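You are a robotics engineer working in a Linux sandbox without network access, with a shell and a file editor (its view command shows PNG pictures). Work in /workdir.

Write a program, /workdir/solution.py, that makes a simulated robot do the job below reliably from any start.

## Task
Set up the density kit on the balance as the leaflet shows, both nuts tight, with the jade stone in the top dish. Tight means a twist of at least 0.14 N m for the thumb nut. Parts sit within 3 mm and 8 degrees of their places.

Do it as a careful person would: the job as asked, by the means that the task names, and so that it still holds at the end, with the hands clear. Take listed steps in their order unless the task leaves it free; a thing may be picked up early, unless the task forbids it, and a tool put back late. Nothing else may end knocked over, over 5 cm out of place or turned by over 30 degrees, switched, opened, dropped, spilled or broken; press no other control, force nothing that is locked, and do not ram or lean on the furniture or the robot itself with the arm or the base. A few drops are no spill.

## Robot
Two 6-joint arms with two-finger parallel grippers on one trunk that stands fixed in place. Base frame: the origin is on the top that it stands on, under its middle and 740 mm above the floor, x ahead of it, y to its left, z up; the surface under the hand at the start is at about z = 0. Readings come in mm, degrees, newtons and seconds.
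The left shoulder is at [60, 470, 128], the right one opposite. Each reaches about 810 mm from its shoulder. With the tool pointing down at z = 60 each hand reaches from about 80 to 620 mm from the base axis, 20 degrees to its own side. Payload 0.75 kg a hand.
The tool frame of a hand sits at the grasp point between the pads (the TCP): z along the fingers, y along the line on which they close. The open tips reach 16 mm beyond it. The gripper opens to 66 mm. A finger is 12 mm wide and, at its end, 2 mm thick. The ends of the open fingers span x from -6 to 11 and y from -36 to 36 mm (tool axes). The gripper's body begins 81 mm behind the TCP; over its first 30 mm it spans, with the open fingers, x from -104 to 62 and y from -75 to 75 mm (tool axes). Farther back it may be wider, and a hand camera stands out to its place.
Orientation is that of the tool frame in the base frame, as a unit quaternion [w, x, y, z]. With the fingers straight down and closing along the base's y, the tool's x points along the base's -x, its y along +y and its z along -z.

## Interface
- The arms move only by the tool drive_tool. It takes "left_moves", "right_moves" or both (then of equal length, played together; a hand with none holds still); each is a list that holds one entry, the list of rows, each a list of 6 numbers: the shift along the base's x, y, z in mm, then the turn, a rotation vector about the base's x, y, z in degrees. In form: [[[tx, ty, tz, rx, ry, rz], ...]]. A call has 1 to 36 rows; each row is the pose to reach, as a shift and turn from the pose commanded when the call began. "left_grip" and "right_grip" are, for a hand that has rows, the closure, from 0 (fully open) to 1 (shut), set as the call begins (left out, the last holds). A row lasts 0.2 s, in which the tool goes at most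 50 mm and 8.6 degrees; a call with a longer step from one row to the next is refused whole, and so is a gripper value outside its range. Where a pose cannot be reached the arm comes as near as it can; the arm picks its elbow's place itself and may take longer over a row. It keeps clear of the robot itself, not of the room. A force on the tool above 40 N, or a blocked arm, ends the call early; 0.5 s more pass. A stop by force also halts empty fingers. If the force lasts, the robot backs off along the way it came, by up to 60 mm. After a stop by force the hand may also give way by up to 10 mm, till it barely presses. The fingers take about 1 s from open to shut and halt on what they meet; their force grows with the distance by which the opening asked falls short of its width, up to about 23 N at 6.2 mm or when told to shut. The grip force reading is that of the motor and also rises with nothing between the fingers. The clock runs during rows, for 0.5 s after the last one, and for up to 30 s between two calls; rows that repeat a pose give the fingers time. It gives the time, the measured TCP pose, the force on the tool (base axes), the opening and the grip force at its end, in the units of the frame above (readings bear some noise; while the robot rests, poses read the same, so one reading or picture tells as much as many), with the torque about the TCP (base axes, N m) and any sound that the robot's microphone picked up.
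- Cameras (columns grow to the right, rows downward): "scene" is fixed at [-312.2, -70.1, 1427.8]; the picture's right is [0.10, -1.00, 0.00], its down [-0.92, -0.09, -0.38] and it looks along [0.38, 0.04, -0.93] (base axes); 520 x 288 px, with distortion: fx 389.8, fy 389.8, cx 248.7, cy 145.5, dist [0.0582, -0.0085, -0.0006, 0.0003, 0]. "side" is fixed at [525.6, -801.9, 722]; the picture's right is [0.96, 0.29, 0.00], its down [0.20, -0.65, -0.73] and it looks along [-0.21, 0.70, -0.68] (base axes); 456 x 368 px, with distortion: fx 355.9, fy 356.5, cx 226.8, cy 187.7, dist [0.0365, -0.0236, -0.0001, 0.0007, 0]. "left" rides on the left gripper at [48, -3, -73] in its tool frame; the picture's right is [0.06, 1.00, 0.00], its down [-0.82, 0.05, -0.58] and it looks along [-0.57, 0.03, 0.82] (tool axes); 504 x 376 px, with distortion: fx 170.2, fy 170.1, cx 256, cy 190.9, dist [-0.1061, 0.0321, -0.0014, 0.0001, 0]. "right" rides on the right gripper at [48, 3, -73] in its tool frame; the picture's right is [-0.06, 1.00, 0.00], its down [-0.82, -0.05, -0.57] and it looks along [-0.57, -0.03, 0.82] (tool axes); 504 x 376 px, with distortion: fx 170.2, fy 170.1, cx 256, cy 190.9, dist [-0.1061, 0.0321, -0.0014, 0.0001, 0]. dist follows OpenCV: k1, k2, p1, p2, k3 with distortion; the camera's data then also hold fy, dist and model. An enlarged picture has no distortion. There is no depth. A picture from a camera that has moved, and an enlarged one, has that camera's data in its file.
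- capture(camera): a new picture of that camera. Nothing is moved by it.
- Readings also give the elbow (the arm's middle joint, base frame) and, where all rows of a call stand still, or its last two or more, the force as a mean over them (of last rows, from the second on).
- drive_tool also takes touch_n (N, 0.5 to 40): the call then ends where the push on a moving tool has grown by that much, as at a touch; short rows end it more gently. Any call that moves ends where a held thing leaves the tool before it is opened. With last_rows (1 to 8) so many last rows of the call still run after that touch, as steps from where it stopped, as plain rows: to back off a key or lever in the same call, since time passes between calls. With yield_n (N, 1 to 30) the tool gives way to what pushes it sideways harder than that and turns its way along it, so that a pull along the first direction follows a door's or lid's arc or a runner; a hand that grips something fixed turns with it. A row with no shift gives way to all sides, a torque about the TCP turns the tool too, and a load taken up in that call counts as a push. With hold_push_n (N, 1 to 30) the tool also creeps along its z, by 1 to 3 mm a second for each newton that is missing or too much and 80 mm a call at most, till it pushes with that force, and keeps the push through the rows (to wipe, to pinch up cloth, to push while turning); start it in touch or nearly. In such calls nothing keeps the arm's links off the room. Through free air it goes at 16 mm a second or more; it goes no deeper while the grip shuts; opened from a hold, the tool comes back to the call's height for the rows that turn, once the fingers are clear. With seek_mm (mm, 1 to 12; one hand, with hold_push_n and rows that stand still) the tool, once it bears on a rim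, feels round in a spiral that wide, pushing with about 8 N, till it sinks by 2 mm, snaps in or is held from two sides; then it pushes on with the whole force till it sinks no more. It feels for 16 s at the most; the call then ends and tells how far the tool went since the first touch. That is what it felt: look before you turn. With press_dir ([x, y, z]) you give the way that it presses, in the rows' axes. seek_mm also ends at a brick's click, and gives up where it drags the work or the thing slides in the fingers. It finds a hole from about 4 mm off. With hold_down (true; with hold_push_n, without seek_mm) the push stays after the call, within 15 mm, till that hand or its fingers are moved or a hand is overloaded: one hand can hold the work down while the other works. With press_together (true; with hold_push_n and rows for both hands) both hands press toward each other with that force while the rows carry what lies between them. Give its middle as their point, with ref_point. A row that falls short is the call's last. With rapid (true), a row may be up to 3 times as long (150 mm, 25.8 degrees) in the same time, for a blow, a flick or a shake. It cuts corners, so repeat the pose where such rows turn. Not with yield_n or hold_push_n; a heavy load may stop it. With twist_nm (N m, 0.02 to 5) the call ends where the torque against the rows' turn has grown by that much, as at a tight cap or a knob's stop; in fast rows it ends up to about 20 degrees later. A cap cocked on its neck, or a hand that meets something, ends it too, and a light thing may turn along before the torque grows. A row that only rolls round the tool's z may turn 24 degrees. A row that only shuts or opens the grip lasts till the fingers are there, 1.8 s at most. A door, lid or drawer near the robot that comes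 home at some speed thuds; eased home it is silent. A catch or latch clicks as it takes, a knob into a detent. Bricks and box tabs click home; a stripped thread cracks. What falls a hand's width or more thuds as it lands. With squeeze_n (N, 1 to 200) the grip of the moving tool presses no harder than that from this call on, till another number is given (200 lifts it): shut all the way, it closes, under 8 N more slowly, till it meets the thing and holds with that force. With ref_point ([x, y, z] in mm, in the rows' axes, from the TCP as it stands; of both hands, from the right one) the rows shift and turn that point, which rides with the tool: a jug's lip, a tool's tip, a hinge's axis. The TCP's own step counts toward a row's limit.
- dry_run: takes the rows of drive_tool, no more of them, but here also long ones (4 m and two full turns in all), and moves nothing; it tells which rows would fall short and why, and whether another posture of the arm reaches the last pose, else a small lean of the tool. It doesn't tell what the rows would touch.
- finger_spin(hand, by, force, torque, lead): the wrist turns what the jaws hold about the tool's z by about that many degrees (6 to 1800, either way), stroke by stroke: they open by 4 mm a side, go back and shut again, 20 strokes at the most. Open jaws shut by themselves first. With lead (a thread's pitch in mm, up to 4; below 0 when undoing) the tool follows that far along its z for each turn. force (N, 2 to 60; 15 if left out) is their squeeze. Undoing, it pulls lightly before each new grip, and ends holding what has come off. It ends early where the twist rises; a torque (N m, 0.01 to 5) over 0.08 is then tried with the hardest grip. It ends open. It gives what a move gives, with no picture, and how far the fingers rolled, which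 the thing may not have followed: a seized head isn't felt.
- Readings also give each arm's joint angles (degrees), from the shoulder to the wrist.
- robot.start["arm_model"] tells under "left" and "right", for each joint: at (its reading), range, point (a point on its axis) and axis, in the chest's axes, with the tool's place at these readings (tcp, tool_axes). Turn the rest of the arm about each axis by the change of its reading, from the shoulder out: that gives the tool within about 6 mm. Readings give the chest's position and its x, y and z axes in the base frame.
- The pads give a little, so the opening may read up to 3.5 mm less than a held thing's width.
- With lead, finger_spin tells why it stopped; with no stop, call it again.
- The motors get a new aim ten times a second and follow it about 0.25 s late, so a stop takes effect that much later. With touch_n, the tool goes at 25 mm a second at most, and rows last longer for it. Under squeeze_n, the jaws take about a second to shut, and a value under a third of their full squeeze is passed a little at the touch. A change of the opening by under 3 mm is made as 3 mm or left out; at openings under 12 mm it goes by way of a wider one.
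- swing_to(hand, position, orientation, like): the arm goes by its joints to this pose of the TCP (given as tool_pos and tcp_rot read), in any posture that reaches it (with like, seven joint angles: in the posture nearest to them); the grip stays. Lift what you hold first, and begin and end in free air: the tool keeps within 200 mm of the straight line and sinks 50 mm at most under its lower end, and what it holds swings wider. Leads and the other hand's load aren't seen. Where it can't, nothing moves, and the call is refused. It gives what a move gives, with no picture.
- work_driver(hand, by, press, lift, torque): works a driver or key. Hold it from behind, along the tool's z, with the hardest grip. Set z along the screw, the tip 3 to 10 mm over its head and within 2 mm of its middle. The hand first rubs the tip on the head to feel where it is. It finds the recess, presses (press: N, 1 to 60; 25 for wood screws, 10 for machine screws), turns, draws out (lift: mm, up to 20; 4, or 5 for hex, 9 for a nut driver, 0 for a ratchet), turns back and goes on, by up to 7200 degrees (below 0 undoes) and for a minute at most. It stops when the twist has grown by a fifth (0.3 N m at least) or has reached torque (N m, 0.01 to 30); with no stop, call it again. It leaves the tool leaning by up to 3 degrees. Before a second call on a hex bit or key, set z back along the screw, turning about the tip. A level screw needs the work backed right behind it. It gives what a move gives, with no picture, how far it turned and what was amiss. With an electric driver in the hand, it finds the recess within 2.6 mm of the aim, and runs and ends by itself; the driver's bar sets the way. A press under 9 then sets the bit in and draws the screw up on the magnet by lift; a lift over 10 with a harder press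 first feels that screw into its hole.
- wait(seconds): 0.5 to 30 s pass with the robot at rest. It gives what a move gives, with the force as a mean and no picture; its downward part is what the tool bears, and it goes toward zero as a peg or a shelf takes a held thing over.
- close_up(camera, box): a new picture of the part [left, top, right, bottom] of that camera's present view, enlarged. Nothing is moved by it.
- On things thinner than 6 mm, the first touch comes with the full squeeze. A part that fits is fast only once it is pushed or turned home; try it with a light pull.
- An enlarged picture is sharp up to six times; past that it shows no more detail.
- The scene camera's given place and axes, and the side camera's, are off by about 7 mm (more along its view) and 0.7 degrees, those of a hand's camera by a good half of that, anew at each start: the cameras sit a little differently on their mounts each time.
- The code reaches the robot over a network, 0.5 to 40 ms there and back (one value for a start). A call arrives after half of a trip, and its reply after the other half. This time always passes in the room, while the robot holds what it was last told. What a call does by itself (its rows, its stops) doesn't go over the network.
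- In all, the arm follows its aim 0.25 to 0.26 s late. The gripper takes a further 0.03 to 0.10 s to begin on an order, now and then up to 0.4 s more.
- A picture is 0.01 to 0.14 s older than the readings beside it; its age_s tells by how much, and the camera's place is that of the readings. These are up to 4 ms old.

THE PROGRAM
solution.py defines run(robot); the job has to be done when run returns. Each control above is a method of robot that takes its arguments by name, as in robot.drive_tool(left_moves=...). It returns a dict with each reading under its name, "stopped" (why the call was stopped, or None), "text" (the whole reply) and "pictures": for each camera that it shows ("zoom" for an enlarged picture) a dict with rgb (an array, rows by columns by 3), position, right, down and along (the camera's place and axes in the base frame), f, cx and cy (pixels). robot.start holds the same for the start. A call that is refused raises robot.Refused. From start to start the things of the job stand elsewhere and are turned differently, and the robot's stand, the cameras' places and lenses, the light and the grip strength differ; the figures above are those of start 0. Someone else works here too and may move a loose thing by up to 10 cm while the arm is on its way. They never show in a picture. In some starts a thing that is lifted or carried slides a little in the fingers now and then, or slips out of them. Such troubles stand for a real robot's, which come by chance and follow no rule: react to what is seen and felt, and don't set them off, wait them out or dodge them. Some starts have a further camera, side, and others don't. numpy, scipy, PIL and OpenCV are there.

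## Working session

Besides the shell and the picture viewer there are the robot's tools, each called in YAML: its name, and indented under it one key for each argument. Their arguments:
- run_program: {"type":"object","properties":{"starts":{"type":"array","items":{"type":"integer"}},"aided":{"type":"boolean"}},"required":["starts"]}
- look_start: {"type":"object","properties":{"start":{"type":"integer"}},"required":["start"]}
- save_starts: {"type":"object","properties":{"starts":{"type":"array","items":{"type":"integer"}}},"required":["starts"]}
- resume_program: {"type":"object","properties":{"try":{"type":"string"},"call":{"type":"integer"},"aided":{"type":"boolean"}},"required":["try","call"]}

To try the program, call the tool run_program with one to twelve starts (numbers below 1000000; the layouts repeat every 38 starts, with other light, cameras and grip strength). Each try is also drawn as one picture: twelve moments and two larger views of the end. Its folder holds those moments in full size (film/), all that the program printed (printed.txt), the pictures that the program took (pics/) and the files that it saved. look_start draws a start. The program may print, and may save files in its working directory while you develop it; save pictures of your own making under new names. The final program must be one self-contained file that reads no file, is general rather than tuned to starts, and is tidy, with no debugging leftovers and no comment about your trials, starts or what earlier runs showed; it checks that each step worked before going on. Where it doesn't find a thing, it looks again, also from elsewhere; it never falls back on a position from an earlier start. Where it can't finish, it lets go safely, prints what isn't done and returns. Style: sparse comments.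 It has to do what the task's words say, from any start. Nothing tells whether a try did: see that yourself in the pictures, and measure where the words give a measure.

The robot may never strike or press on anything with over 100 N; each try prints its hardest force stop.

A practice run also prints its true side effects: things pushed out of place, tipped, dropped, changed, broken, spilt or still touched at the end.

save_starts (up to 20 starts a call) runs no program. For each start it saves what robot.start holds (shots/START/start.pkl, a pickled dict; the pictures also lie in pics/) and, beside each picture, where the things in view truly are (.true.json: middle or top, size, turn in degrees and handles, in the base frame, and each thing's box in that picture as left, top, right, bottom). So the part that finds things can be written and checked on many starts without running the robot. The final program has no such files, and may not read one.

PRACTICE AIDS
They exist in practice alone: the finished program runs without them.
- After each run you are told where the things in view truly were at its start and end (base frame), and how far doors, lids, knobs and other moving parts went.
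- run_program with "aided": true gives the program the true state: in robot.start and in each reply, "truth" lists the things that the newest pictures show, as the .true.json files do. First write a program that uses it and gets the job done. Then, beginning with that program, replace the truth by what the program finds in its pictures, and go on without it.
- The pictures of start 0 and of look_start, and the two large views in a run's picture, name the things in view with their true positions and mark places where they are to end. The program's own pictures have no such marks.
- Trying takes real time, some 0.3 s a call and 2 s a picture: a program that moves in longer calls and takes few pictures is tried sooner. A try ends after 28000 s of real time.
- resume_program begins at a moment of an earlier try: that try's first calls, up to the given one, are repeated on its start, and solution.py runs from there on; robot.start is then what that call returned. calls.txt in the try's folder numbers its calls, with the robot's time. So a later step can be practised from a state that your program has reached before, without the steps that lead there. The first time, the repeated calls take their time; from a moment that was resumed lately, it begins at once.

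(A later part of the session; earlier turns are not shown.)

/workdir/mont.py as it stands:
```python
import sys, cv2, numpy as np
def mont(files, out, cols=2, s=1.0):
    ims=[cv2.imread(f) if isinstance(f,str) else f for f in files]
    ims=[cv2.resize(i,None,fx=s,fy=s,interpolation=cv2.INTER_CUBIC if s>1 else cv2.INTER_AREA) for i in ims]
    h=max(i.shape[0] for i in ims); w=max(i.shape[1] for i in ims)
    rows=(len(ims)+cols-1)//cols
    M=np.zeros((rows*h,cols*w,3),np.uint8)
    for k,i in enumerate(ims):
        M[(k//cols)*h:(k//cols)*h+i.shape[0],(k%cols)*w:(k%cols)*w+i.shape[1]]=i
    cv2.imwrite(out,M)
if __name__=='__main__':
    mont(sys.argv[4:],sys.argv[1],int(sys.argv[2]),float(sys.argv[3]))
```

```bash
cd /workdir; ls runs | tail -15; cat lg.sh; cat v.py; cat dev_tail.py; cat main_d.py
```

```text
033_start49
033_start50
033_start52
033_start54
033_start56
034_start41
034_start42
034_start43
034_start46
034_start47
034_start50
034_start51
034_start53
034_start55
034_start57
#!/bin/bash
# lg.sh run from to
grep -v "    fit" /workdir/runs/$1/log.txt | grep -E "^ *[0-9]+ +[0-9]+ " | awk -v a=$2 -v b=$3 '$1>=a && $1<=b' | grep -v CHECKPOINT | cut -c1-${4:-140}
import sys,glob
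from mont import mont
run=sys.argv[1]; fs=sorted(glob.glob(f'runs/{run}/v/*.jpg')); sel=[]
for a in sys.argv[2].split(','):
    lo,hi=(a.split('-')*2)[:2]; sel+=[f for f in fs if int(lo)<=int(f[-8:-4])<=int(hi)]
mont(sel,'tmp/a.png',int(sys.argv[3]) if len(sys.argv)>3 else 4,float(sys.argv[4]) if len(sys.argv)>4 else .62)


# ================================================================ DEV ONLY
import pickle, time, traceback, os, sys
np.set_printoptions(precision=2, suppress=True, linewidth=200)
class Recorder:
    def __init__(s, robot, n0=0):
        s.robot, s.start, s.n, s.log, s.clock = robot, robot.start, n0, [], 0
        s.Refused = getattr(robot, 'Refused', Exception)
    def __getattr__(s, name):
        def call(**k):
            r = getattr(s.robot, name)(**k); s.n += 1; s.clock = r.get('clock', s.clock)
            s.log.append((s.n, name, k, {a: b for a, b in r.items() if a not in ('pictures',)}))
            if r.get('stopped'): say('STOPPED', r['stopped'])
            if 'sound' in r.get('text', '') or 'heard' in r.get('text', ''): say('SOUND', [l for l in r['text'].split('\n') if 'sound' in l or 'heard' in l])
            return r
        return call
REC = None; OUT = None; T0 = time.time()
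def say(*a):
    if OUT: print('%4d %5.0f' % (REC.n, time.time() - T0), *a, file=OUT, flush=True)
JOBKEYS = ('ready', 'inspected')
def save_state(job, path, extra=None):
    nodes = job.belief.nodes; ix = lambda n: None if n is None else nodes.index(n)
    st = dict(P=job.belief.P, n=REC.n, extra=extra, placed={k: ix(t) for k, t in job.placed.items()}, nodes=[], arms=[], job={k: getattr(job, k) for k in JOBKEYS}, last=job.arms.index(job.last))
    for n in nodes:
        st['nodes'].append({k: (ix(v) if k == 'parent' else v) for k, v in vars(n).items() if k in ('parent', 'local', 'located', 'fell', 'missed', 'turned', 'firm', 'q', 'offset', 'play') })
    for a in job.arms: st['arms'].append(dict(x=a.lag.x, P=a.lag.P, held=ix(a.held), plain={k: getattr(a, k) for k in ('aim', 'width', 'known', 'held_width', 'unseen', 'reply') if k != 'reply'}))
    pickle.dump(st, open(path, 'wb'))
def load_state(job, path):
    st = pickle.load(open(path, 'rb')); nodes = job.belief.nodes; job.belief.P = st['P']
    for n, d in zip(nodes, st['nodes']):
        for k, v in d.items(): k != 'tight' and setattr(n, k, (None if v is None else nodes[v]) if k == 'parent' else v)
    for a, d in zip(job.arms, st['arms']):
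        a.lag.x, a.lag.P, a.held = d['x'], d['P'], None if d['held'] is None else nodes[d['held']]; vars(a).update(d['plain'])
        a.hand.nudge(np.zeros(len(st['P'])))
    job.placed = {k: nodes[i] for k, i in st['placed'].items()}; vars(job).update(st['job']); job.last = job.arms[st['last']]
    return st
def truth_pose(t):
    c = np.array(t['centre'], float); n = t['name']
    if n == 'density balance': return shift(c[0], c[1]) @ rz(t['yaw']) @ shift(y=20)
    if n == 'leaflet': return shift(c[0], c[1]) @ rz(t['yaw']) @ shift(y=-96)
    if n == 'thermometer post': return None
    return shift(c[0], c[1], t['foot_top_z'][0]) @ rz(t['yaw'])
NAMES = {'density balance': 'balance', 'dust collar': 'collar', 'weighing frame': 'frame', 'counterweight': 'weight', 'beaker bridge': 'bridge', 'small beaker': 'beaker', 'thermometer post': 'post', 'thermometer': 'thermometer', 'cross bar': 'bar', 'basket hanger': 'hanger', 'weighing dish': 'dish', 'jade stone': 'jade', 'thumb nut': 'nut', 'parts holder': 'holder', 'leaflet': 'leaflet'}
def post_poses(t):
    c = np.array(t['centre'], float); up = t['foot_top_z'][1] > 20
    rests = [rx(90)] if up else [rx(90) @ rz(90), rx(90) @ rz(-90)]
    return [pose([c[0], c[1], 17.3 if up else 4.9]) @ rz(t['yaw'] + a) @ R @ shift(0, -13.3, -39) for R in rests for a in (0, 90, 180, 270)]
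def set_truth(job, truth, post=0):
    for t in truth:
        name = NAMES[t['name']]; th = next((x for x in job.things if x.name == name and not x.located), None)
        if th is None: continue
        T = post_poses(t)[post] if name == 'post' else truth_pose(t)
        A = adjoint(inv(T) @ pose(T[:3, 3]))
        th.put(None, T, A @ (spread(2, 2, 0, 0, 0, 2 if th.kind.period else .1) + spread(0, 0, .3, .15, .15, 0)) @ A.T); th.located = True
SHOW = {'n': None}
def flush_show():
    if SHOW['n'] is not None: cv2.imwrite('v/%04d.jpg' % SHOW['n'], SHOW['im'], [1, 88]); SHOW['n'] = None
def hook(job):
    os.makedirs('v', exist_ok=True); os.makedirs('m', exist_ok=True)
    measure = job.eyes.measure
    def m(node, group, pic, owner, screens, wider=0):
        T_before, doubt = node.pose, job.belief.doubt(node, owner.camera)
        f = measure(node, group, pic, owner, screens, wider); name = getattr(node, 'name', 'fingers'); shape = group[0][0]
        if sys._getframe(2).f_code.co_name == 'catch_up' or sys._getframe(1).f_code.co_name == 'catch_up':
            SHOW['cu'] = SHOW.get('cu', [])[-1:] + [f]
            a = SHOW['cu'][0]
            if np.ndim(wider) and f and f.count > 25 and f.score > max(GOOD_FIT, a.score + .04 if a and a.odd < 25 else 0): say('    CATCH UP %s %.2f -> %.2f n%d' % (name, a.score if a else 0, f.score, f.count), untwist(inv(T_before) @ f.T))
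            return f
        if SHOW['n'] != REC.n:
            flush_show(); SHOW.update(n=REC.n, im=cv2.resize(cv2.cvtColor(pic.rgb, cv2.COLOR_RGB2BGR), None, fx=1.5, fy=1.5), k=0, recs=[])
            cv2.putText(SHOW['im'], '%d %s' % (REC.n, owner.side), (4, 16), 0, .55, (0, 0, 255), 1, cv2.LINE_AA)
        if f and f.count >= 14:
            C = inv(owner.camera.pose); o = outline(pic, shape, C @ f.T, [(s, C @ S) for s, S in screens], 6)
            col = [(0, 0, 255), (0, 255, 0), (255, 255, 0), (255, 0, 255), (0, 255, 255)][SHOW['k'] % 5]; SHOW['k'] += 1
            for u in o.u: cv2.circle(SHOW['im'], tuple(int(round(a)) for a in ((u + .5) * 1.5 - .5) * 8), 6, col, -1, cv2.LINE_AA, 3)
            cv2.putText(SHOW['im'], '%s %.2f n%d odd%.0f' % (name, f.score, f.count, f.odd), (4, 16 + 16 * SHOW['k']), 0, .45, col, 1, cv2.LINE_AA)
            say('    fit %s%s %.2f n%d odd %.1f' % (name, '', f.score, f.count, f.odd), untwist(inv(T_before) @ f.T))
            SHOW['recs'].append(dict(name=name, T=C @ f.T, T0=C @ T_before, doubt=doubt, score=f.score, count=f.count, odd=f.odd, held=getattr(owner, 'held', None) is node))
            st = dict(recs=SHOW['recs'], side=owner.side, cam=dict(f=pic.f[0], fy=pic.f[1], cx=pic.c[0], cy=pic.c[1], dist=pic.dist), C=owner.camera.pose,
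                      things=[(t.name, C @ t.pose) for t in job.things if t.found], hands=[(a.side, C @ a.hand.pose, a.width) for a in job.arms])
            pickle.dump(st, open('m/%04d.pkl' % REC.n, 'wb'))
        return f
    job.eyes.measure = m
    def wrap_(name, before=None, after=None):
        fn = getattr(job, name, None)
        if fn is None: return
        def w(*a, **k):
            if before: say(name, before(*a, **k))
            r = fn(*a, **k)
            if after and after(r, *a, **k): say(name + '>', after(r, *a, **k))
            return r
        setattr(job, name, w)
    def rel(arm, base, seat, s):
        miss, h = job.stance(arm.held, base, seat, s); T = inv(seat) @ arm.held.on(base); sd = np.sqrt(np.diag(job.belief.doubt(arm.held, base)))
        return 'miss %s h %.1f yaw %.1f tilt %.1f sd %s F %s%s' % (miss[:2], h, miss[5], angle(T[:3, 2], UP), sd[:3].round(1), arm.reply[arm.side + '_force'], ' UNSEEN' * bool(arm.unseen))
    rq = lambda q: None if q is None else q.round(0)
    wrap_('check_again', lambda k: STEPS[k].name); wrap_('centre', lambda arm, t, s: untwist(inv(job.seat_of(s)[1]) @ t.on(job.seat_of(s)[0])).round(1))
    tilt = lambda T: 'tilt %.0f' % angle(T[:3, 2], -UP)
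    wrap_('pick', lambda arm, thing, G, width, lift, *a: '%s %s %s q %s' % (arm.side, thing.name, tilt(thing.pose @ G), rq(ik(arm.base, thing.pose @ G))))
    wrap_('close_on', lambda arm, thing, G, width: untwist(inv(G) @ inv(thing.pose) @ arm.hand.pose), lambda r, arm, thing, G, width: 'width %.1f' % arm.width)
    wrap_('sink', None, lambda r, arm, *a: '%.1f' % r)
    wrap_('insert', lambda arm, base, seat, s, *a: '%s %s q %s' % (arm.side, s.name, rq(ik(arm.base, base.pose @ seat @ inv(arm.held.local)))))
    wrap_('see_seat', None, lambda r, arm, base, seat, s, *a, **k: '%s%s' % (rel(arm, base, seat, s), '' if r else ' NOKIT'))
    wrap_('lose', lambda t, *a: t.name); wrap_('stow', lambda arm: arm.held.name); wrap_('look_at', None, lambda r, p, d, *a: '%s %s d%.0f' % (r and r.side, np.round(p), d)); wrap_('examine', lambda t: t.name); wrap_('find_again', lambda arm, t: t.name); wrap_('regrip', lambda *a: '')
    wrap_('confirm', None, lambda r, arm, t, s, *a: '%s %s' % (t.name, untwist(inv(job.seat_of(s)[1]) @ t.on(job.seat_of(s)[0])).round(1)))
    adopt, search, attempt, advance = job.eyes.adopt, job.eyes.search, job.attempt, job.advance
    def adopt_(t, f, owner): adopt(t, f, owner); say('  FOUND', t.name, owner.side, '%.2f' % f.worth, t.middle.round(0), 'yaw %.0f lean %.0f' % (yaw_of(t.pose), angle(t.pose[:3, 2], UP)))
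    def search_(owner, area, *a): search(owner, area, *a); say('searched', owner.side, 'missing', [t.name for t in job.things if not t.found])
    def attempt_(action):
        def act():
            try: action()
            except Exception as e:
                tb = traceback.extract_tb(sys.exc_info()[2]); say('TROUBLE', repr(e)[:170], '<'.join(f.name for f in tb[::-1] if f.name not in ('w', 'act', 'moving', 'advance_')))
                if not isinstance(e, Trouble): say(traceback.format_exc())
                raise
        return attempt(act)
    def advance_():
        todo = job.left_to_do(); tag = '%d_%d' % (todo[0] if todo else 14, REC.n)
        if job.ready: checkpoint(job, tag); say('=== STEP', (todo[0], STEPS[todo[0]].name) if todo else 'inspect', 'clock', REC.clock)
        if job.ready and todo and todo[0] >= STOP_AT: job.inspected = True; return
        advance()
    job.eyes.adopt, job.eyes.search, job.attempt, job.advance = adopt_, search_, attempt_, advance_
    wrap_('put_down', lambda arm, X: X[:3, 3]); wrap_('hand_over', lambda arm, X, *a: X[:3, 3])
    def after_settle(r, arm, goal, point, *a, **k):
        return '%s %s' % (r, np.r_[apply(arm.hand.pose, point) - apply(goal, point), diff(arm.hand.pose, goal)[3:]])
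    wrap_('settle', None, after_settle)
    wrap_('learn_arm', None, lambda r, arm: 'offsets %s sd %s' % (arm.hand.offset, np.sqrt(np.diag(job.belief.P)[arm.hand.slot])))
    wrap_('swivel', None, lambda r, arm, X, H, a, b, **k: '%.0f..%.0f went %.0f twist %.2f w %.1f F %s grip %s' % (a, b, r, arm.twist, arm.width, arm.reply[arm.side + '_force'], arm.reply[arm.side + '_finger_force']))
    wrap_('see_kit', None, lambda r, arm, *a: 'frame %s' % untwist(inv(STEPS[1].seat) @ job.the('frame').on(job.the('balance')) @ rz(180 * (abs(yaw_of(job.the('frame').local)) > 90))) if 1 in job.placed and not arm.held else '')
    job.wrap_, job.rel = wrap_, rel
def begin(robot):
    """Sets up the recorder and the job, from a checkpoint where RESUME names one."""
    global REC, OUT
    OUT = open('log.txt', 'w'); REC = Recorder(robot)
    if RESUME:
        REC.start = pickle.load(open(os.path.dirname(RESUME) + '/start.pkl', 'rb'))
    pickle.dump(REC.start, open('start.pkl', 'wb'))
    job = Job(REC); st = None
    if RESUME:
        st = load_state(job, RESUME); REC.n = st['n']
    hook(job)
    return job, st
def finish():
    flush_show(); pickle.dump(REC.log, open('calls.pkl', 'wb')); say('END clock', REC.clock, 'cpu %.0f' % time.process_time())
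def checkpoint(job, tag, extra=None):
    save_state(job, 'ck_%s.pkl' % tag, extra); say('CHECKPOINT', tag, 'call', REC.n)
STOP_AT = 99

def run(robot):
    """Practice: lets go of some parts on the way, to exercise the rescue."""
    global STOP_AT
    job, st = begin(robot)
    STOP_AT = int(ARGS[0]) or 99
    rng = np.random.default_rng(int(abs(sum(REC.start['left_tool_pos']) + sum(REC.start['pictures']['scene']['position'])) * 100) + int(ARGS[1]))
    plan = {k: rng.uniform(-0.3, 0.55) for k in range(14) if rng.random() < float(ARGS[2])}
    if len(ARGS) > 3: plan = eval(ARGS[3])
    say('DROP PLAN', {'%d %s' % (k, STEPS[k].name): round(f, 2) for k, f in plan.items()})
    insert = job.insert
    def insert_(arm, base, seat, s):
        k = job.left_to_do()[0]
        if k in plan and s is STEPS[k]:
            f = plan.pop(k)
            if f > 0.05:
                path, pace = job.plan.way(arm, job.over(arm, base, seat, s.gate + 22))
                arm.follow(path[:max(1, int(f * len(path)))], pace)
            say('DROPPING', s.name, 'at', arm.held.middle.round(0), 'low %.0f' % bounds(arm.held)[:, 2].min())
            arm.grip(min(66, arm.width + 6)); arm.grip(0)
            raise Trouble('let go on purpose')
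        return insert(arm, base, seat, s)
    job.insert = insert_
    try:
        job.work()
    except Exception:
        say(traceback.format_exc()); print(traceback.format_exc()[-300:])
    print('left', job.left_to_do(), 'clock', REC.clock)
    finish()
```

```bash
cd /workdir; cat src/b_vision.py
```

```text
# ---------------------------------------------------------------- solid models
class Shape:
    """Edges to match in pictures, and convex solids that hide things and take up room."""

    def __init__(self, clear=False):
        self.rows, self.cones, self.solids, self.blocks, self.corners, self.count_edges = [], [], [], [], [], 0
        self.clear, self._edges, self._skin = clear, None, None

    def count(self, length):
        return max(3, int(round(length / 0.8)))

    def _add(self, P, D, A, B, ds, w):
        n = len(P)
        cols = [np.broadcast_to(np.asarray(c, float), (n, 3)) for c in (P, D, A, B)]
        self.rows.append(np.hstack(cols + [np.full((n, 3), (ds, w, self.count_edges))]))
        self.count_edges += 1

    def line(self, a, b, n1, n2=None, w=1.0):
        a, b = np.asarray(a, float), np.asarray(b, float)
        n = self.count(norm(b - a))
        P = a + np.outer((np.arange(n) + 0.5) / n, b - a)
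        self._add(P, unit(b - a), n1, n1 if n2 is None else n2, norm(b - a) / n, w)

    def loop(self, corners, normal=UP, w=1.0):
        for a, b in zip(corners, np.roll(corners, -1, axis=0)):
            self.line(a, b, normal, w=w)

    def circle(self, T, r, z, n1=(0, 1), n2=None, w=1.0, arc=(0, 360)):
        """A circle round T's z; the faces' normals are given as (outward, upward)."""
        span = np.radians(arc[1] - arc[0])
        n = max(self.count(span * r), int(span * 6))
        a = np.radians(arc[0]) + span * (np.arange(n) + 0.5) / n
        R = T[:3, :3]
        out = np.c_[np.cos(a), np.sin(a)] @ R[:, :2].T
        A, B = (m[0] * out + m[1] * R[:, 2] for m in (n1, n1 if n2 is None else n2))
        self._add(T[:3, 3] + r * out + z * R[:, 2], np.cross(R[:, 2], out), A, B, span * r / n, w)

    def lathe(self, profile, T=np.eye(4), w=1.0, skip=(), smooth=()):
        """A turned body; the profile of (radius, height) runs up the outside and in over the top.

        Its smooth corners show only as part of the silhouette."""
        p = np.asarray(profile, float)
        d = unit(np.diff(p, axis=0))
        N = np.c_[d[:, 1], -d[:, 0]]
        bore, floor = p[p[:, 1] == p[:, 1].max()][-1, 0], p[-1, 1]
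        for i, (r, z) in enumerate(p):
            if r > 0 and i not in skip:
                self.circle(T, r, z, N[max(i - 1, 0)], N[min(i, len(N) - 1)], -w if i in smooth else w)
        for (r0, z0), (r1, z1) in zip(p[:-1], p[1:]):
            if z1 - z0 > 0.05:
                if z1 - z0 > 1.6:
                    self.cones.append((T, r0, z0, r1, z1, w, self.count(z1 - z0)))
                for low, high, hole in ((z0, min(z1, floor), 0), (max(z0, floor), z1, bore)):
                    if high > low:
                        self.rod(min(r0, r1), low, high, T, hole)

    def rod(self, r, z0, z1, T=np.eye(4), bore=0.0):
        self.solids.append(('rod', inv(T), r, z0, z1, bore))
        a = np.linspace(0, 2 * np.pi, 4 + min(int(1.3 * r), 28), endpoint=False)
        sides = [apply(T, [(x, y, z0), (x, y, z1)]) for x, y in r * np.c_[np.cos(a), np.sin(a)]]
        self.blocks.append(np.vstack(sides))
        for k, ends in enumerate(sides):
            self._trace(*ends, 12 if k % 3 == 0 else 1e4)

    def _trace(self, a, b, gap):
        self.corners.append(np.linspace(a, b, 2 + int(norm(b - a) / gap)))

    def hull(self, points, w=1.0, solid=True, keep=None):
        """A convex body. keep(a, b) picks the edges that show."""
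        P = np.asarray(points, float)
        H = ConvexHull(P)
        if solid:
            self.solids.append(('hull', np.unique(H.equations.round(6), axis=0)))
            self.blocks.append(P)
        found = []
        for i, near in enumerate(H.neighbors):
            for j in near[near > i]:
                if H.equations[i, :3] @ H.equations[j, :3] < 0.999:
                    found.append((*sorted(set(H.simplices[i]) & set(H.simplices[j])), i, j))
        for a, b, i, j in sorted(found):
            if solid:
                self._trace(P[a], P[b], max(5.0, norm(P[a] - P[b]) / 30))
            if w and (keep is None or keep(P[a], P[b])):
                self.line(P[a], P[b], H.equations[i, :3], H.equations[j, :3], w)

    def box(self, xs, ys, zs, **more):
        self.hull([(x, y, z) for x in xs for y in ys for z in zs], **more)

    def edges(self, eye):
        """Rows of point, tangent, two face normals, spacing, weight and edge number, as seen from eye."""
        if self._edges is None:
            self._edges = np.vstack(self.rows) if self.rows else np.zeros((0, 15))
        out = [self._edges]
        for k, (T, r0, z0, r1, z1, w, n) in enumerate(self.cones):
            e = apply(inv(T), eye)
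            reach = r0 + (r1 - r0) * (e[2] - z0) / (z1 - z0)
            half = np.arccos(np.clip(reach / max(np.hypot(e[0], e[1]), 1e-6), -1, 1))
            for s in (0, 1):
                a = np.arctan2(e[1], e[0]) + (2 * s - 1) * half
                A, B = apply(T, [[r * np.cos(a), r * np.sin(a), z] for r, z in ((r0, z0), (r1, z1))])
                P = A + np.outer((np.arange(n) + 0.5) / n, B - A)
                v = unit(eye - P)
                tail = (norm(B - A) / n, w * (0.2 < half < 2.9), self.count_edges + 2 * k + s)
                out.append(np.hstack([P, np.tile(unit(B - A), (n, 1)), v, -v, np.tile(tail, (n, 1))]))
        return np.vstack(out)

    def hides(self, P, eye, inset=0.12):
        """Whether the sight lines from the points to the eye pass through a solid."""
        hit = np.zeros(len(P), bool)
        V = eye - P
        low, high = self.skin()[1:]
        to = (low + high) / 2 - P
        t = np.clip((to * V).sum(1) / (V * V).sum(1), 0, 1)
        if self.clear or not (np.linalg.norm(to - t[:, None] * V, axis=1) < norm(high - low) / 2).any():
            return hit
        with np.errstate(divide='ignore', invalid='ignore'):
            for s in self.solids:
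                if s[0] == 'hull':
                    rate = V @ s[1][:, :3].T
                    t = -(P @ s[1][:, :3].T + s[1][:, 3] + inset) / np.where(rate == 0, 1e-12, rate)
                    lo = np.where(rate < 0, t, 0).max(1)
                    hi = np.where(rate >= 0, t, 1).min(1)
                else:
                    p, v = apply(s[1], P), V @ s[1][:3, :3].T + 1e-9
                    a, b = (v[:, :2] ** 2).sum(1), (p[:, :2] * v[:, :2]).sum(1)
                    root = np.sqrt(b * b - a * ((p[:, :2] ** 2).sum(1) - (s[2] - inset) ** 2))
                    t0, t1 = (s[3] + inset - p[:, 2]) / v[:, 2], (s[4] - inset - p[:, 2]) / v[:, 2]
                    lo = np.maximum((-b - root) / a, np.minimum(t0, t1))
                    hi = np.minimum((-b + root) / a, np.maximum(t0, t1))
                    if s[5]:
                        wide = [np.hypot(*(p + t[:, None] * v)[:, :2].T) for t in (np.maximum(lo, 0), np.minimum(hi, 1))]
                        hi = np.where(np.maximum(*wide) < s[5] + abs(inset), lo, hi)
                hit |= np.maximum(lo, 0) < np.minimum(hi, 1)
        return hit

    def skin(self):
        """Points along the solids' edges, and the corners of the box round them."""
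        if self._skin is None:
            P = np.unique(np.vstack(self.corners).round(2), axis=0)
            self._skin = P, P.min(0), P.max(0)
        return self._skin

    def distance(self, P, limit):
        """About how near the points come to the solids, up to the limit."""
        low, high = self.skin()[1:]
        P = P[((P > low - limit) & (P < high + limit)).all(1)]
        if not len(P):
            return limit
        d = np.full(len(P), float(limit))
        for s in self.solids:
            if s[0] == 'hull':
                d = np.minimum(d, (P @ s[1][:, :3].T + s[1][:, 3]).max(1))
            else:
                p = apply(s[1], P)
                r = np.hypot(p[:, 0], p[:, 1])
                side = np.maximum(r - s[2], s[5] - r) if s[5] else r - s[2]
                end = np.maximum(s[3] - p[:, 2], p[:, 2] - s[4])
                d = np.minimum(d, np.where((side > 0) & (end > 0), np.hypot(side, end), np.maximum(side, end)))
        return float(d.min())


def gap(a, A, b, B, limit):
    """The room between the shapes a and b at the poses A and B, up to the limit."""
    (Pa, a0, a1), (Pb, b0, b1) = a.skin(), b.skin()
    if norm(apply(A, (a0 + a1) / 2) - apply(B, (b0 + b1) / 2)) > (norm(a1 - a0) + norm(b1 - b0)) / 2 + limit:
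        return limit
    T = inv(B) @ A
    return min(b.distance(apply(T, Pa), limit), a.distance(apply(inv(T), Pb), limit))


# ---------------------------------------------------------------- pictures
class Picture:
    def __init__(self, data):
        self.rgb = np.ascontiguousarray(data['rgb'])
        self.h, self.w = self.rgb.shape[:2]
        self.f = np.array([data['f'], data.get('fy', data['f'])])
        self.c = np.array([data['cx'], data['cy']])
        self.dist = np.array(data.get('dist', np.zeros(5)), float)
        U, _, Vt = np.linalg.svd(np.c_[data['right'], data['down'], data['along']])
        self.given = pose(data['position'], U @ Vt)
        # The square root evens out the grain between light and dark parts.
        self.img = cv2.GaussianBlur(np.sqrt(self.rgb.astype(np.float32) + 12) * 22, (0, 0), 0.6)
        self.grain = max(0.25, float(np.median(np.abs(np.diff(self.img[::3], axis=1)))))
        self.claimed, self._slopes = np.zeros((self.h, self.w), np.float32), {}

    def claim(self, o):
        """Marks the outline's edges as explained, so that other things do not latch onto them."""
        ends = np.round(16 * np.stack([o.u - 3 * o.t, o.u + 3 * o.t], 1)).astype(np.int32)
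        cv2.polylines(self.claimed, list(ends), False, 1.0, 2, shift=4)

    def cover(self, parts):
        """The pixels that the shapes, at their poses in the camera's frame, fill."""
        mask = np.zeros((self.h, self.w), np.uint8)
        for shape, T in parts:
            for P in (apply(T, block) for block in shape.blocks):
                if P[:, 2].min() > 5:
                    cv2.fillConvexPoly(mask, cv2.convexHull(np.round(self.project(P)).astype(np.int32)), 1)
        return mask

    def project(self, P):
        """Pixels of points given in the camera's frame."""
        z = np.maximum(P[..., 2], 1e-3)
        x, y = np.clip(P[..., 0] / z, -9, 9), np.clip(P[..., 1] / z, -9, 9)
        if self.dist.any():
            k1, k2, p1, p2, k3 = self.dist
            r2 = np.minimum(x * x + y * y, 5.0 if k2 >= 0 else 1.5)
            g = 1 + r2 * (k1 + r2 * (k2 + r2 * k3))
            x, y = x * g + 2 * p1 * x * y + p2 * (r2 + 2 * x * x), y * g + p1 * (r2 + 2 * y * y) + 2 * p2 * x * y
        return np.stack([x, y], -1) * self.f + self.c

    def inside(self, u, margin=3):
        return ((u > margin) & (u < np.array([self.w, self.h]) - 1 - margin)).all(-1)

    def pick(self, img, u):
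        flat = np.asarray(u, np.float32).reshape(u.shape[0], -1, 2)
        return cv2.remap(img, flat, None, cv2.INTER_LINEAR, borderMode=cv2.BORDER_REPLICATE)

    def tensor(self):
        """The picture's gradient at each pixel, as the two parts of its doubled direction, weighed by its strength."""
        sums = np.zeros((3, self.h, self.w), np.float32)
        for k in range(3):
            g = cv2.GaussianBlur(self.img[..., k], (0, 0), 0.9)
            gx, gy = (cv2.Sobel(g, cv2.CV_32F, i, 1 - i, ksize=3, scale=1 / 8) for i in (1, 0))
            for total, a, b in zip(sums, (gx, gx, gy), (gx, gy, gy)):
                total += cv2.GaussianBlur(a * b / 3, (0, 0), 0.8)
        xx, xy, yy = sums
        total = xx + yy + (0.7 * self.grain) ** 2
        weight = np.sqrt(50 + 50 * total / (total + 9)) / total
        return (xx - yy) * weight, 2 * xy * weight

    def slopes(self, blur):
        """How surely (in hundredths) an edge runs through each pixel, for normals in 12 directions."""
        if blur not in self._slopes:
            self._slopes = dict(list(self._slopes.items())[-1:])
            (c, s), maps = self.tensor(), np.empty((12, self.h, self.w), np.int8)
            for k, a in enumerate(np.radians(np.arange(12) * 30)):
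                m = np.maximum(cv2.addWeighted(c, np.cos(a), s, np.sin(a), 0), 0) ** 2
                if blur:
                    m = cv2.GaussianBlur(cv2.dilate(m, np.ones((2 * blur + 1,) * 2, np.uint8)), (0, 0), 0.6 * blur)
                maps[k] = cv2.addWeighted(m, 1, cv2.blur(m, (25 + 8 * blur,) * 2), -0.5, 0, dtype=cv2.CV_8S)
            self._slopes[blur] = maps
        return self._slopes[blur]


def stitch(tiles):
    """One picture from enlarged parts of the same view."""
    f, (h, w) = tiles[0]['f'], tiles[0]['rgb'].shape[:2]
    spans = np.vstack([(np.array([(0, 0), (w, h)]) - (t['cx'], t['cy'])) * f / t['f'] for t in tiles])
    low, size = spans.min(0), tuple(int(n) for n in np.ptp(spans, axis=0))
    ramp = np.outer(*[np.minimum(np.arange(n) + 1, n - np.arange(n)) for n in (h, w)]).astype(np.float32)[..., None]
    total = np.zeros((*size[::-1], 4), np.float32)
    for t in tiles:
        k = f / t['f']
        M = np.c_[k * np.eye(2), -low - k * np.array([t['cx'], t['cy']])]
        total += cv2.warpAffine(np.dstack([t['rgb'] * ramp, ramp]), M, size)
    rgb = np.dstack([(total[..., k] / (total[..., 3] + 1e-6)).astype(np.uint8) for k in range(3)])
    return dict(tiles[0], rgb=rgb, cx=-low[0], cy=-low[1])


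def outline(pic, shape, T, others=(), spacing=4.0):
    """Visible edge points of a shape whose pose in the camera's frame is T; others are (shape, pose)."""
    eye = inv(T)[:3, 3]
    E = shape.edges(eye)
    v = unit(eye - E[:, :3])
    f1, f2 = (v * E[:, 6:9]).sum(1), (v * E[:, 9:12]).sum(1)
    P = apply(T, E[:, :3])
    u = pic.project(P)
    t = (pic.project(apply(T, E[:, :3] + 0.05 * E[:, 3:6])) - u) / 0.05
    speed = np.linalg.norm(t, axis=1)
    weight = np.where(np.minimum(f1, f2) < 0, np.abs(E[:, 13]), 0.7 * E[:, 13])
    ok = (np.maximum(f1, f2) > 0.03) & (P[:, 2] > 15) & pic.inside(u) & (weight > 0)
    run = np.cumsum(speed * E[:, 12] * ok) / spacing
    i = np.flatnonzero(ok & (np.diff(np.floor(run), prepend=-1) > 0))
    i = i[~shape.hides(E[i, :3], eye)]
    for other, S in others:
        if len(i):
            i = i[~other.hides(apply(inv(S), P[i]), inv(S)[:3, 3], -0.6)]
    t = unit(t[i])
    return SimpleNamespace(index=i, X=E[i, :3], u=u[i], t=t, n=np.c_[-t[:, 1], t[:, 0]], w=weight[i],
                           edge=E[i, 14].astype(int), scale=pic.f[0] / P[i, 2])


def edges_near(pic, o, reach, most=5):
    """For each outline point: offsets and strengths of the picture's edges along its normal."""
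    d = np.arange(-reach - 1.5, reach + 1.51, 0.5)
    along = np.array([-2.0, -1.0, 0.0, 1.0, 2.0])
    u = (o.u[:, None, None] + d[:, None, None] * o.n[:, None, None] + along[:, None] * o.t[:, None, None])
    strip = pic.pick(pic.img, u).reshape(len(o.u), len(d), len(along), 3).mean(2)
    g = np.sqrt(((strip[:, 3:] + strip[:, 2:-1] - strip[:, 1:-2] - strip[:, :-3]) ** 2).mean(2)) / 2
    left, mid, right = g[:, :-2], g[:, 1:-1], g[:, 2:]
    peak = np.where((mid > left) & (mid >= right), mid, 0)
    at = d[2:-3] + 0.25 + 0.25 * (right - left) / np.maximum(2 * mid - left - right, 1e-6)
    top = np.argsort(-peak, axis=1)[:, :most]
    at, peak = np.take_along_axis(at, top, 1), np.take_along_axis(peak, top, 1)
    sure = peak ** 3 / (peak ** 3 + (1.3 * pic.grain) ** 3)
    sure = sure * (0.45 + 0.55 * peak / (peak + 6))
    at = np.where(peak > 0, at, 0)
    u = o.u[:, None] + at[..., None] * o.n[:, None]
    return at, sure * pic.inside(u, 1) * (1 - 0.7 * pic.pick(pic.claimed, u))


def twist(x):
    return pose(x[:3], turn(x[3:])[:3, :3])


def untwist(T):
    return np.r_[T[:3, 3], rotvec(T)]


def pixel_rates(pic, T, o):
    """Shift of the outline along its normals for a small twist of the shape in its own frame."""
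    P = apply(T, o.X)
    G = np.stack([((pic.project(P + 0.01 * T[:3, k]) - o.u) * o.n).sum(1) for k in range(3)], 1) / 0.01
    return np.hstack([G, np.radians(np.cross(o.X, G))])


def solve_edges(J, at, sure, w, info, mean, spreads):
    """Annealed robust fit of the parameters x, so that J x meets the edges; info and mean are the prior."""
    x = np.zeros(J.shape[1])
    for s in spreads:
        p = sure * np.exp(-0.5 * ((at - (J @ x)[:, None]) / s) ** 2)
        total = p.sum(1)
        target = (p * at).sum(1) / np.maximum(total, 1e-9)
        weight = w * total / (total + 0.25) / (s * s + 0.3)
        H = J.T @ (J * weight[:, None])
        x = np.linalg.solve(H + info, J.T @ (weight * target) + info @ mean)
    return x, H, total, target


def group_outline(pic, group, T, others, spacing=4.0):
    """The outline of several (shape, pose) that move as one, in the group's frame."""
    placed = [(s, T @ L) for s, L in group]
    parts = []
    for k, (s, L) in enumerate(group):
        o = outline(pic, s, T @ L, placed[:k] + placed[k + 1:] + list(others), spacing)
        o.X, o.edge, o.part = apply(L, o.X), o.edge + 1000 * k, np.full(len(o.w), k)
        parts.append(vars(o))
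    return SimpleNamespace(**{key: np.concatenate([p[key] for p in parts]) for key in parts[0]})


def candidates(pic, o, T, cov, keep=5, limit=12000):
    """Twists within the prior at which the outline lies best on edges."""
    if len(o.w) > 220:
        i = np.linspace(0, len(o.w) - 1, 220).astype(int)
        o = SimpleNamespace(**{k: v[i] for k, v in vars(o).items()})
    J, L = pixel_rates(pic, T, o), np.linalg.cholesky(cov + 1e-9 * np.eye(6))
    value, V = np.linalg.eigh(L.T @ J.T @ J @ L / len(J))
    px = np.sqrt(np.maximum(value, 1e-12))
    for blur in (0, 1, 2, 3, 5, 8):
        step = 1.0 + 0.9 * blur
        half = np.round(2.8 * px / step).astype(int)
        if np.prod(2.0 * half + 1) < 2.5 * limit:
            break
    if not half.any():
        return [np.zeros(6)], blur
    half = np.minimum(half, 30)
    Z = np.stack(np.meshgrid(*[np.arange(-h, h + 1) * step / s for h, s in zip(half, px)]), -1).reshape(-1, 6)
    Z = Z[(Z ** 2).sum(1) < 11]
    x = Z @ (L @ V).T
    maps = pic.slopes(blur)
    way = np.round(np.degrees(np.arctan2(o.n[:, 1], o.n[:, 0])) / 15).astype(int) % 12
    score = np.empty(len(x))
    for a in range(0, len(x), 500):
        R = T[:3, :3] @ Rotation.from_rotvec(x[a:a + 500, 3:], degrees=True).as_matrix()
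        P = o.X @ R.transpose(0, 2, 1) + apply(T, x[a:a + 500, :3])[:, None]
        u = np.round(pic.project(P.astype(np.float32))).astype(int)
        got = maps[way, np.clip(u[..., 1], 0, pic.h - 1), np.clip(u[..., 0], 0, pic.w - 1)]
        score[a:a + 500] = np.where(pic.inside(u, 1), got, 5) @ o.w / o.w.sum() / 100
    score -= 0.003 * (Z ** 2).sum(1)
    out = []
    for _ in range(keep):
        b = int(score.argmax())
        if out and score[b] < 0.55 * top:
            break
        top = score[b] if not out else top
        out.append(x[b])
        score[np.linalg.norm((Z - Z[b]) * px, axis=1) < 2.2 * step] = -9
    return out, blur


def refine(views, group, T0, info, x0, spread):
    """Fit the group's pose to the edges in views, each a (picture, camera's pose, hiding shapes)."""
    T = T0 @ twist(x0)
    for spreads in ([spread, spread, 0.7 * spread], [0.6 * spread + 0.3, 1.1, 0.9], [0.9, 0.7, 0.6, 0.6]):
        rows = []
        for pic, C, others in views:
            o = group_outline(pic, group, inv(C) @ T, [(s, inv(C) @ S) for s, S in others])
            if len(o.w) > 2:
                crowd = np.bincount(o.edge)[o.edge]
                rows.append((pixel_rates(pic, inv(C) @ T, o), *edges_near(pic, o, np.ceil(2.2 * spreads[0] + 1)),
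                             o.w, 1 / (1 + crowd / 12)))
        if sum(len(r[0]) for r in rows) < 6:
            return None
        J, at, sure, w, share = (np.concatenate(c) for c in zip(*rows))
        x, H, total, target = solve_edges(J, at, sure, w * share, info, untwist(inv(T) @ T0), spreads)
        T = T @ twist(x)
    met = (sure * np.exp(-0.5 * ((at - (J @ x)[:, None]) / 0.75) ** 2)).max(1)
    off = untwist(inv(T0) @ T)
    return SimpleNamespace(T=T, H=H, score=float(met @ (w * share) / (w @ share)), count=len(w),
                           odd=float(off @ info @ off))


def fit(views, group, T0, cov, keep=4):
    """Search the first view for the group near the pose T0, then refine in all."""
    pic, C, others = views[0]
    o = group_outline(pic, group, inv(C) @ T0, [(s, inv(C) @ S) for s, S in others])
    if len(o.w) < 8:
        return None
    starts, blur = candidates(pic, o, inv(C) @ T0, cov, keep)
    info = np.linalg.inv(cov + 1e-6 * np.eye(6))
    fits = [f for f in (refine(views, group, T0, info, x, 1.5 + 0.9 * blur) for x in starts) if f]
    return max(fits, key=lambda f: f.score - 0.004 * f.odd, default=None)


def scan(pic, C, shape, rest, yaws, area, free, keep):
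    """Poses, within an area of the table, at which the shape's outline lies best on edges among the free pixels."""
    P = apply(rest, shape.skin()[0])
    radius, B = np.hypot(P[:, 0], P[:, 1]).max(), inv(C)
    scale = pic.f[0] / norm(np.r_[np.mean(area, 0), 0] - C[:3, 3])
    blur = int(np.clip(radius * scale / 20, 1, 5))
    step = (1.2 + 1.5 * blur) / scale
    maps = np.pad(pic.slopes(blur), ((0, 0), (1, 1), (0, 0)))
    maps[:, 1:-1] *= free > 0
    yaws = np.arange(*yaws, np.degrees(1.4 * step / radius)) if yaws[1] > yaws[0] else [0]
    cell = min(0.3 * C[2, 3], 100 * step)
    cuts = [np.array_split(np.arange(a, b, step), int(np.ceil((b - a) / cell))) for a, b in zip(*area)]
    found = []
    for xs, ys in ((xs, ys) for xs in cuts[0] for ys in cuts[1]):
        spots = np.stack(np.meshgrid(xs, ys, [0]), -1).reshape(-1, 3)
        spots = spots[pic.inside(pic.project(apply(B, spots)), -radius * scale / 2)]
        if not len(spots):
            continue
        middle = spots[np.linalg.norm(spots - spots.mean(0), axis=1).argmin()]
        D = (B[:3, :3] @ (spots - middle).T).astype(np.float32)
        for yaw in yaws:
            T = B @ pose(middle) @ rz(yaw) @ rest
            o = outline(pic, shape, T, spacing=max(4, radius * scale / 7))
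            if len(o.w) < 10:
                continue
            x, y, z = apply(T, o.X).T.astype(np.float32)[:, :, None] + D[:, None]
            way = np.round(np.degrees(np.arctan2(o.n[:, 1:], o.n[:, :1])) / 15) % 12
            z = float(pic.f[0]) / np.maximum(z, 1)
            rows = np.clip(y * z + float(pic.c[1] + 1), 0, pic.h + 1) + (way * (pic.h + 2)).astype(np.float32)
            got = cv2.remap(maps.reshape(-1, pic.w), x * z + float(pic.c[0]), rows, cv2.INTER_NEAREST)
            score = (o.w / (o.w.sum() + 5) / 100).astype(np.float32) @ got
            for _ in range(keep if len(yaws) == 1 else 2):
                b = score.argmax()
                found.append((score[b], spots[b], yaw))
                score[np.hypot(spots[:, 0] - spots[b, 0], spots[:, 1] - spots[b, 1]) < 4 * step] = -9
    out = []
    for score, p, yaw in sorted(found, key=lambda f: -f[0]):
        if len(out) < keep and all(norm(p - q) + radius * np.radians(abs(wrap(yaw - a))) > 4 * step for q, a in out):
            out.append((p, yaw))
    return [pose(p) @ rz(yaw) @ rest for p, yaw in out], step, np.degrees(step / radius)


def adjoint(T):
    """Turns a twist in the frame T into the same motion in the outer frame."""
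    R, (x, y, z) = T[:3, :3], np.radians(T[:3, 3])
    return np.block([[R, np.array([[0, -z, y], [z, 0, -x], [-y, x, 0]]) @ R], [np.zeros((3, 3)), R]])


def spread(*s):
    return np.diag(np.square(np.asarray(s, float)))
```

```bash
cd /workdir; cat src/c_models.py
```

```text
# ---------------------------------------------------------------- the kit (origins at the feet)
def turned(*profile, clear=False, **more):
    s = Shape(clear)
    s.lathe(profile, **more)
    return s


def rectangle(x, y, z, a, b=None):
    return [(x + i * a, y + j * (b or a), z) for i, j in ((-1, -1), (1, -1), (1, 1), (-1, 1))]


def balance_shape():
    """The origin lies under the pin and the display faces -y."""
    s = Shape()
    knee, low = np.array([-74, 41.5]), np.array([-112, 19.6])
    s.hull([(x, y, z) for x in (-100, 100) for y, z in ((72, 3.8), (72, 41.5), knee, low, (-112, 3.8))])
    for y in (-58, 58):
        s.loop(rectangle(0, y, 41.5, 20.5, 4.6))
    s.lathe([(9, 41.5), (9, 52), (8, 53), (0, 53)])
    s.hull([p for a, z in ((6, 53), (6, 62.8), (4.8, 64)) for p in rectangle(0, 0, z, a)])
    d = unit(low - knee)
    s.loop([(x, *(knee + t * d)) for x, t in ((-90, 3.7), (90, 3.7), (90, 38.5), (-90, 38.5))], (0, d[1], -d[0]))
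    return s


def frame_shape():
    s = Shape()
    for k in (-1, 1):
        s.box((k * 10.9, k * 92), (-8.8, 8.8), (0, 12), keep=lambda a, b: max(abs(a[0]), abs(b[0])) > 20)
        s.lathe([(5, 12), (5, 128.6), (4.6, 129), (2.4, 129), (2.4, 150.3), (1.7, 151), (0, 151)], shift(k * 50))
        s.lathe([(3.5, 12), (3.5, 22), (2.5, 23), (0, 23)], shift(k * 79.7))
        for z, n in ((0, (0, -1)), (12, (0, 1))):
            s.circle(rz(90 - 90 * k), 14, z, (1, 0), n, arc=(39, 141))
    s.rod(14, 0, 12)
    s.loop(rectangle(0, 0, 12, 6.2))
    return s


def bridge_shape():
    s = Shape()
    s.box((-20, 20), (-54.3, 54.3), (34.2, 39), keep=lambda a, b: a[1] != b[1])
    for k in (-1, 1):
        s.box((-20, 20), (k * 54.3, k * 62), (0, 39), keep=lambda a, b: max(abs(a[1]), abs(b[1])) > 60 or min(a[2], b[2]) < 1)
        s.lathe([(8.8, 39), (8.8, 55), (0, 55)], shift(0, k * 43.1))
        s.loop(rectangle(0, k * 43.1, 55, 4.2))
    s.lathe([(31, 34.2), (31, 45), (28, 45), (27, 44), (27, 39)], skip=(4,))
    return s


def post_shape():
    s = Shape()
    s.box((-4, 4), (-4, 4), (0, 78), keep=lambda a, b: not (a[1] == b[1] == 4 and a[2] == b[2] == 78))
    s.box((-4, 4), (4, 21.1), (70, 78), keep=lambda a, b: a[1] != b[1])
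    s.lathe([(5.6, 70), (5.6, 78), (3.3, 78), (3.3, 70)], shift(0, 25), skip=(3,))
    return s


def bar_shape():
    s = Shape()
    s.box((-64, 64), (-16, 16), (0, 10))
    for x, r in ((-50, 2.9), (0, 11.6), (50, 2.9)):
        s.circle(shift(x), r, 10)
    return s


def hanger_shape():
    s = turned((15, 102), (15, 111.5), (14.5, 112), (4, 112), (4, 118), (3, 119), (0, 119))
    s.lathe([(11, 95.2), (11, 102)], skip=(1,))
    s.lathe([(9.08, -0.2), (9.08, 6.3), (7.5, 6.3), (7.5, 2)], skip=(3,))
    s.lathe([(1.5, 2), (1.5, 94), (0, 94)], skip=(0, 1))
    return s


def thermometer_shape():
    s = turned((0, 0), (0.85, 0.17), (1.57, 0.65), (2.05, 1.37), (2.22, 2.22), (2.22, 68), (4.93, 68), (4.93, 83),
               (3.95, 84), (0, 84), skip=(5,), smooth=(1, 2, 3, 4))
    s.circle(np.eye(4), 2.22, 10.4, (1, 0), w=0.7)
    return s


def holder_shape():
    s = Shape()
    s.box((-85, 85), (-30, 30), (0, 19.6))
    s.box((-30, 85), (18.5, 30), (19.6, 120.5))
    s.box((-30, 85), (-26, 30), (120.5, 128))
    s.loop(rectangle(-64.2, -10, 19.6, 4.4))
    for x, r in ((52, 11.6), (-5, 3.3)):
        s.circle(shift(x, -6), r, 128, w=0.5)
    return s


def leaflet_shape():
    """The origin lies under the middle of the lower edge and the sheet leans back along +y."""
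    s = Shape()
    s.hull([(x, y, z) for x in (-210, 210) for y, z in ((0, 0), (170, 265), (193, 0))], w=0)
    sheet = shift(z=1) @ rx(57.2)
    for x, y, a, b in ((0, 157, 210, 157), (160.2, 44.5, 36.2, 33)):
        s.loop(apply(sheet, rectangle(x, y, 0, a, b)), sheet[:3, 2])
    rules = [((x, 7, 0), (x, 266, 0)) for x in np.linspace(-120.3, 120.3, 4)]
    for ends in rules + [((-200, y, 0), (200, y, 0)) for y in (93, 180)]:
        s.line(*apply(sheet, ends), sheet[:3, 2], w=0.5)
    return s


def gripper_shapes():
    body = Shape()
    for xs, y, zs in (((-27, 27), 75, (-115, -81)), ((-35, 32), 32, (-215, -115)), ((-106, -30), 24, (-135, -80)),
                      ((27, 66), 17, (-102, -62))):
        body.box(xs, (-y, y), zs, w=0)
    cuts = ((-1.5, 9.5, 2, 16.1), (-7, 12.5, 10, 0), (-22, 24, 40, -48), (-22, 24, 42, -81))
    fingers = {k: Shape() for k in (-1, 1)}
    for k, finger in fingers.items():
        finger.hull([(x, k * y, z) for x0, x1, thick, z in cuts for x in (x0, x1) for y in (0, thick)], w=0)
    return body, fingers


def fingertips_shape(width):
    """The fingers' edges that the hand's camera sees, in the tool's frame."""
    s = Shape(clear=True)
    a, b = np.array([9.015, 0.132, 16.127]), np.array([-0.974, -0.142, 15.322])
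    da, db = np.array([0.181, 0.496, -1]), np.array([-0.367, 0.103, -1])
    for k in (-1, 1):
        for ends in ((a + 0.06 * (b - a), b + 0.06 * (a - b)), (a + da / 2, a + 30 * da), (b + db / 2, b + 45 * db)):
            s.line(*((np.array(ends) + (0, width / 2, 0)) * (1, k, 1)), (1, 0, -1), (-1, 0, 1))
    s.rod(1, -1, 0)
    return s


def room_shapes():
    """The table, the left wall, the wall ahead, the camera mast and the arms' feet."""
    table, mast, feet = Shape(), Shape(), Shape()
    table.box((-300, 900), (-800, 800), (-50, 0), w=0)
    walls = Shape()
    walls.box((-300, 900), (600, 700), (0, 900), w=0)
    walls.box((730, 900), (-800, 600), (0, 900), w=0)
    mast.rod(50, 0, 60)
    mast.rod(32, 60, 800)
    for y in (-470, 470):
        feet.rod(108, 0, 25, shift(60, y))
        feet.rod(72, 25, 170, shift(60, y))
    return table, walls, mast, feet


def grasp(point, floor, azimuth, tilt):
    """The tool's pose with the point between its pads and its tips at the height floor or above.

    The tool points toward the azimuth as it tilts, with its camera on the low side."""
    t = np.radians(abs(tilt))
    depth = np.clip((point[2] - floor - 5.5 * np.sin(t)) / np.cos(t), 2.6, 12)
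    height = max(point[2], floor + 5.5 * np.sin(t) + depth * np.cos(t))
    return shift(point[0], point[1], height) @ rz(azimuth) @ ry(180 - tilt) @ shift(-4, 0, depth - 16)


TILTS = (-35, -20, -10, 0, 10, 20, 30, 40, 50)


def round_grips(width, height, floor, best=15, tilts=TILTS):
    return [(grasp((0, 0, height), floor, 0, t), width, ((t - best) / 35) ** 2) for t in tilts]


def frame_grips():
    return [(grasp((50, 0, 116), 0, a + skew, t), 10, ((t - 10) / 35) ** 2 + abs(skew) / 20)
            for a in (-90, 90) for skew in (-25, 0, 25) for t in TILTS[:-1]]


def bridge_grips():
    return [(grasp((0, -43, 37), 26, a, t), 40, ((t - 15) / 35) ** 2 + (a < 0)) for a in (90, -90) for t in TILTS]


def bar_grips():
    return [(grasp((x, 0, 5), 1.5, 0, t), 32, ((t - 15) / 35) ** 2 + abs(x + 20) / 40)
            for x in (-20, 0) for t in TILTS]


def post_grips():
    """By the head, to stand the post up."""
    return [(grasp((0, 0, 68), 0, a, t), 8, ((t - 20) / 35) ** 2 + 2 * (a < 0)) for a in (90, -90) for t in TILTS]


def lying(shape, R):
    """The pose in which the shape, turned by R, lies on the table with its middle over the origin."""
    P = apply(R, shape.skin()[0])
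    return pose(-np.r_[(P.min(0) + P.max(0))[:2] / 2, P[:, 2].min()]) @ R


def kind(shape, period, grips=(), falls=(), handles=(), rests=(np.eye(4),)):
    """A period of 0 marks a round thing, else it is the turn after which the thing looks the same.

    Falls are the turns in which it may lie after a fall. A lying thing is taken by a handle: a point, the axis along
    which the fingers close, a width and a cost. Those that cost 3 or more only serve to get it out of a corner."""
    return SimpleNamespace(shape=shape, period=period, turns=[rz(a) for a in range(0, 360, period or 15)], grips=list(grips),
                           rests=list(rests), falls=[lying(shape, R) for R in falls], handles=handles)


def round_kind(shape, grips, falls, *handles, **more):
    return kind(shape, 0, grips, [ry(a) for a in falls], [((0, 0, z), 1, *rest) for z, *rest in handles], **more)


POST_RESTS = [shift(0, 39, 4) @ rx(90)] + [shift(12 * k, 39, 4) @ rx(88.8) @ rz(90 * k) for k in (-1, 1)]
POST_HANDLES = [((0, 0, z), axis, 8, cost) for z, cost in ((24, 0), (44, 1), (11, 3), (61, 3)) for axis in (0, 1)]
POST_HANDLES += [((0, 17, 74), axis, 8, 3) for axis in (0, 2)]
FRAME_HANDLES = [((0, 0, 6), 2, 12, 0)] + [((x, 0, 50), 0, 10, 2) for x in (-50, 50)]
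BRIDGE_HANDLES = [((0, y * k, z), axis, width, cost) for k in (-1, 1)
                  for y, z, axis, width, cost in ((43, 37, 0, 40, 0), (43, 44.6, 2, 21, 1), (58, 20, 1, 8, 2))]

KINDS = {
    'balance': kind(balance_shape(), 360),
    'holder': kind(holder_shape(), 360),
    'leaflet': kind(leaflet_shape(), 360),
    'collar': round_kind(turned((20, 0), (20, 9), (9.6, 9), (9.6, 0)), round_grips(40, 4.5, 1.5), [90], (4.5, 40, 0)),
    'frame': kind(frame_shape(), 180, frame_grips(), [rx(94.4)], FRAME_HANDLES),
    'weight': round_kind(turned((12, 0), (12, 11.55), (11.55, 12), (5, 12), (4, 11), (4, 0), skip=(5,), smooth=(1,)),
                         round_grips(24, 6.5, 2), [90], (7, 24, 0)),
    'bridge': kind(bridge_shape(), 180, bridge_grips(), [ry(72.2), rx(90), rx(180)], BRIDGE_HANDLES),
    'beaker': round_kind(turned((26, 0), (26, 70), (24, 70), clear=True), round_grips(52, 55, 0, 15, TILTS + (-5, 5, 15)),
                         [90, 180], (18, 52, 0)),
    'post': kind(post_shape(), 360, post_grips(), [rx(69.2) @ rz(180)], POST_HANDLES, POST_RESTS),
    'thermometer': round_kind(thermometer_shape(), round_grips(10, 77, 70.5, 25), [87.7],
                              (45, 4.4, 0), (25, 4.4, 1), (76, 10, 3), rests=()),
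    'bar': kind(bar_shape(), 180, bar_grips(), [rx(90)], [((x, 0, 5), 2, 10, 0) for x in (-30, 30)]),
    'nut': round_kind(turned((7, 0), (7, 4), (11, 4), (11, 12.4), (10.4, 13), (2.85, 13), (2.85, 0), skip=(6,)),
                      round_grips(22, 8.5, 2.5, 0, (-10, 0, 6, 12, 18, 24, 30, 37)), [90, 180], (8, 22, 0)),
    'hanger': round_kind(hanger_shape(), round_grips(30, 107.5, 103.5, 25, TILTS + (58,)), [86.6],
                         (80, 3, 0), (65, 3, 2), (107, 30, 3), rests=()),
    'dish': round_kind(turned((9.8, 0), (9.8, 7), (15.8, 8), (17, 9.2), (17, 16.4), (16.4, 17), (15.5, 17), (14, 15.5),
                              (14, 12), skip=(8,)), round_grips(34, 13, 6, 25, TILTS + (58,)), [52, 90, 180], (12, 34, 0)),
    'jade': round_kind(turned((10.5, 0), (10.5, 6), (9.2, 10), (6, 12.9), (0, 14), smooth=(1, 2, 3)),
                       round_grips(21, 6, 3.5, 5), [90, 180], (3.5, 21, 0)),
}
BODY, FINGERS = gripper_shapes()
ROOM = room_shapes()


def gripper(T, width):
    return [(BODY, T)] + [(FINGERS[k], T @ shift(y=k * width / 2)) for k in (-1, 1)]
```

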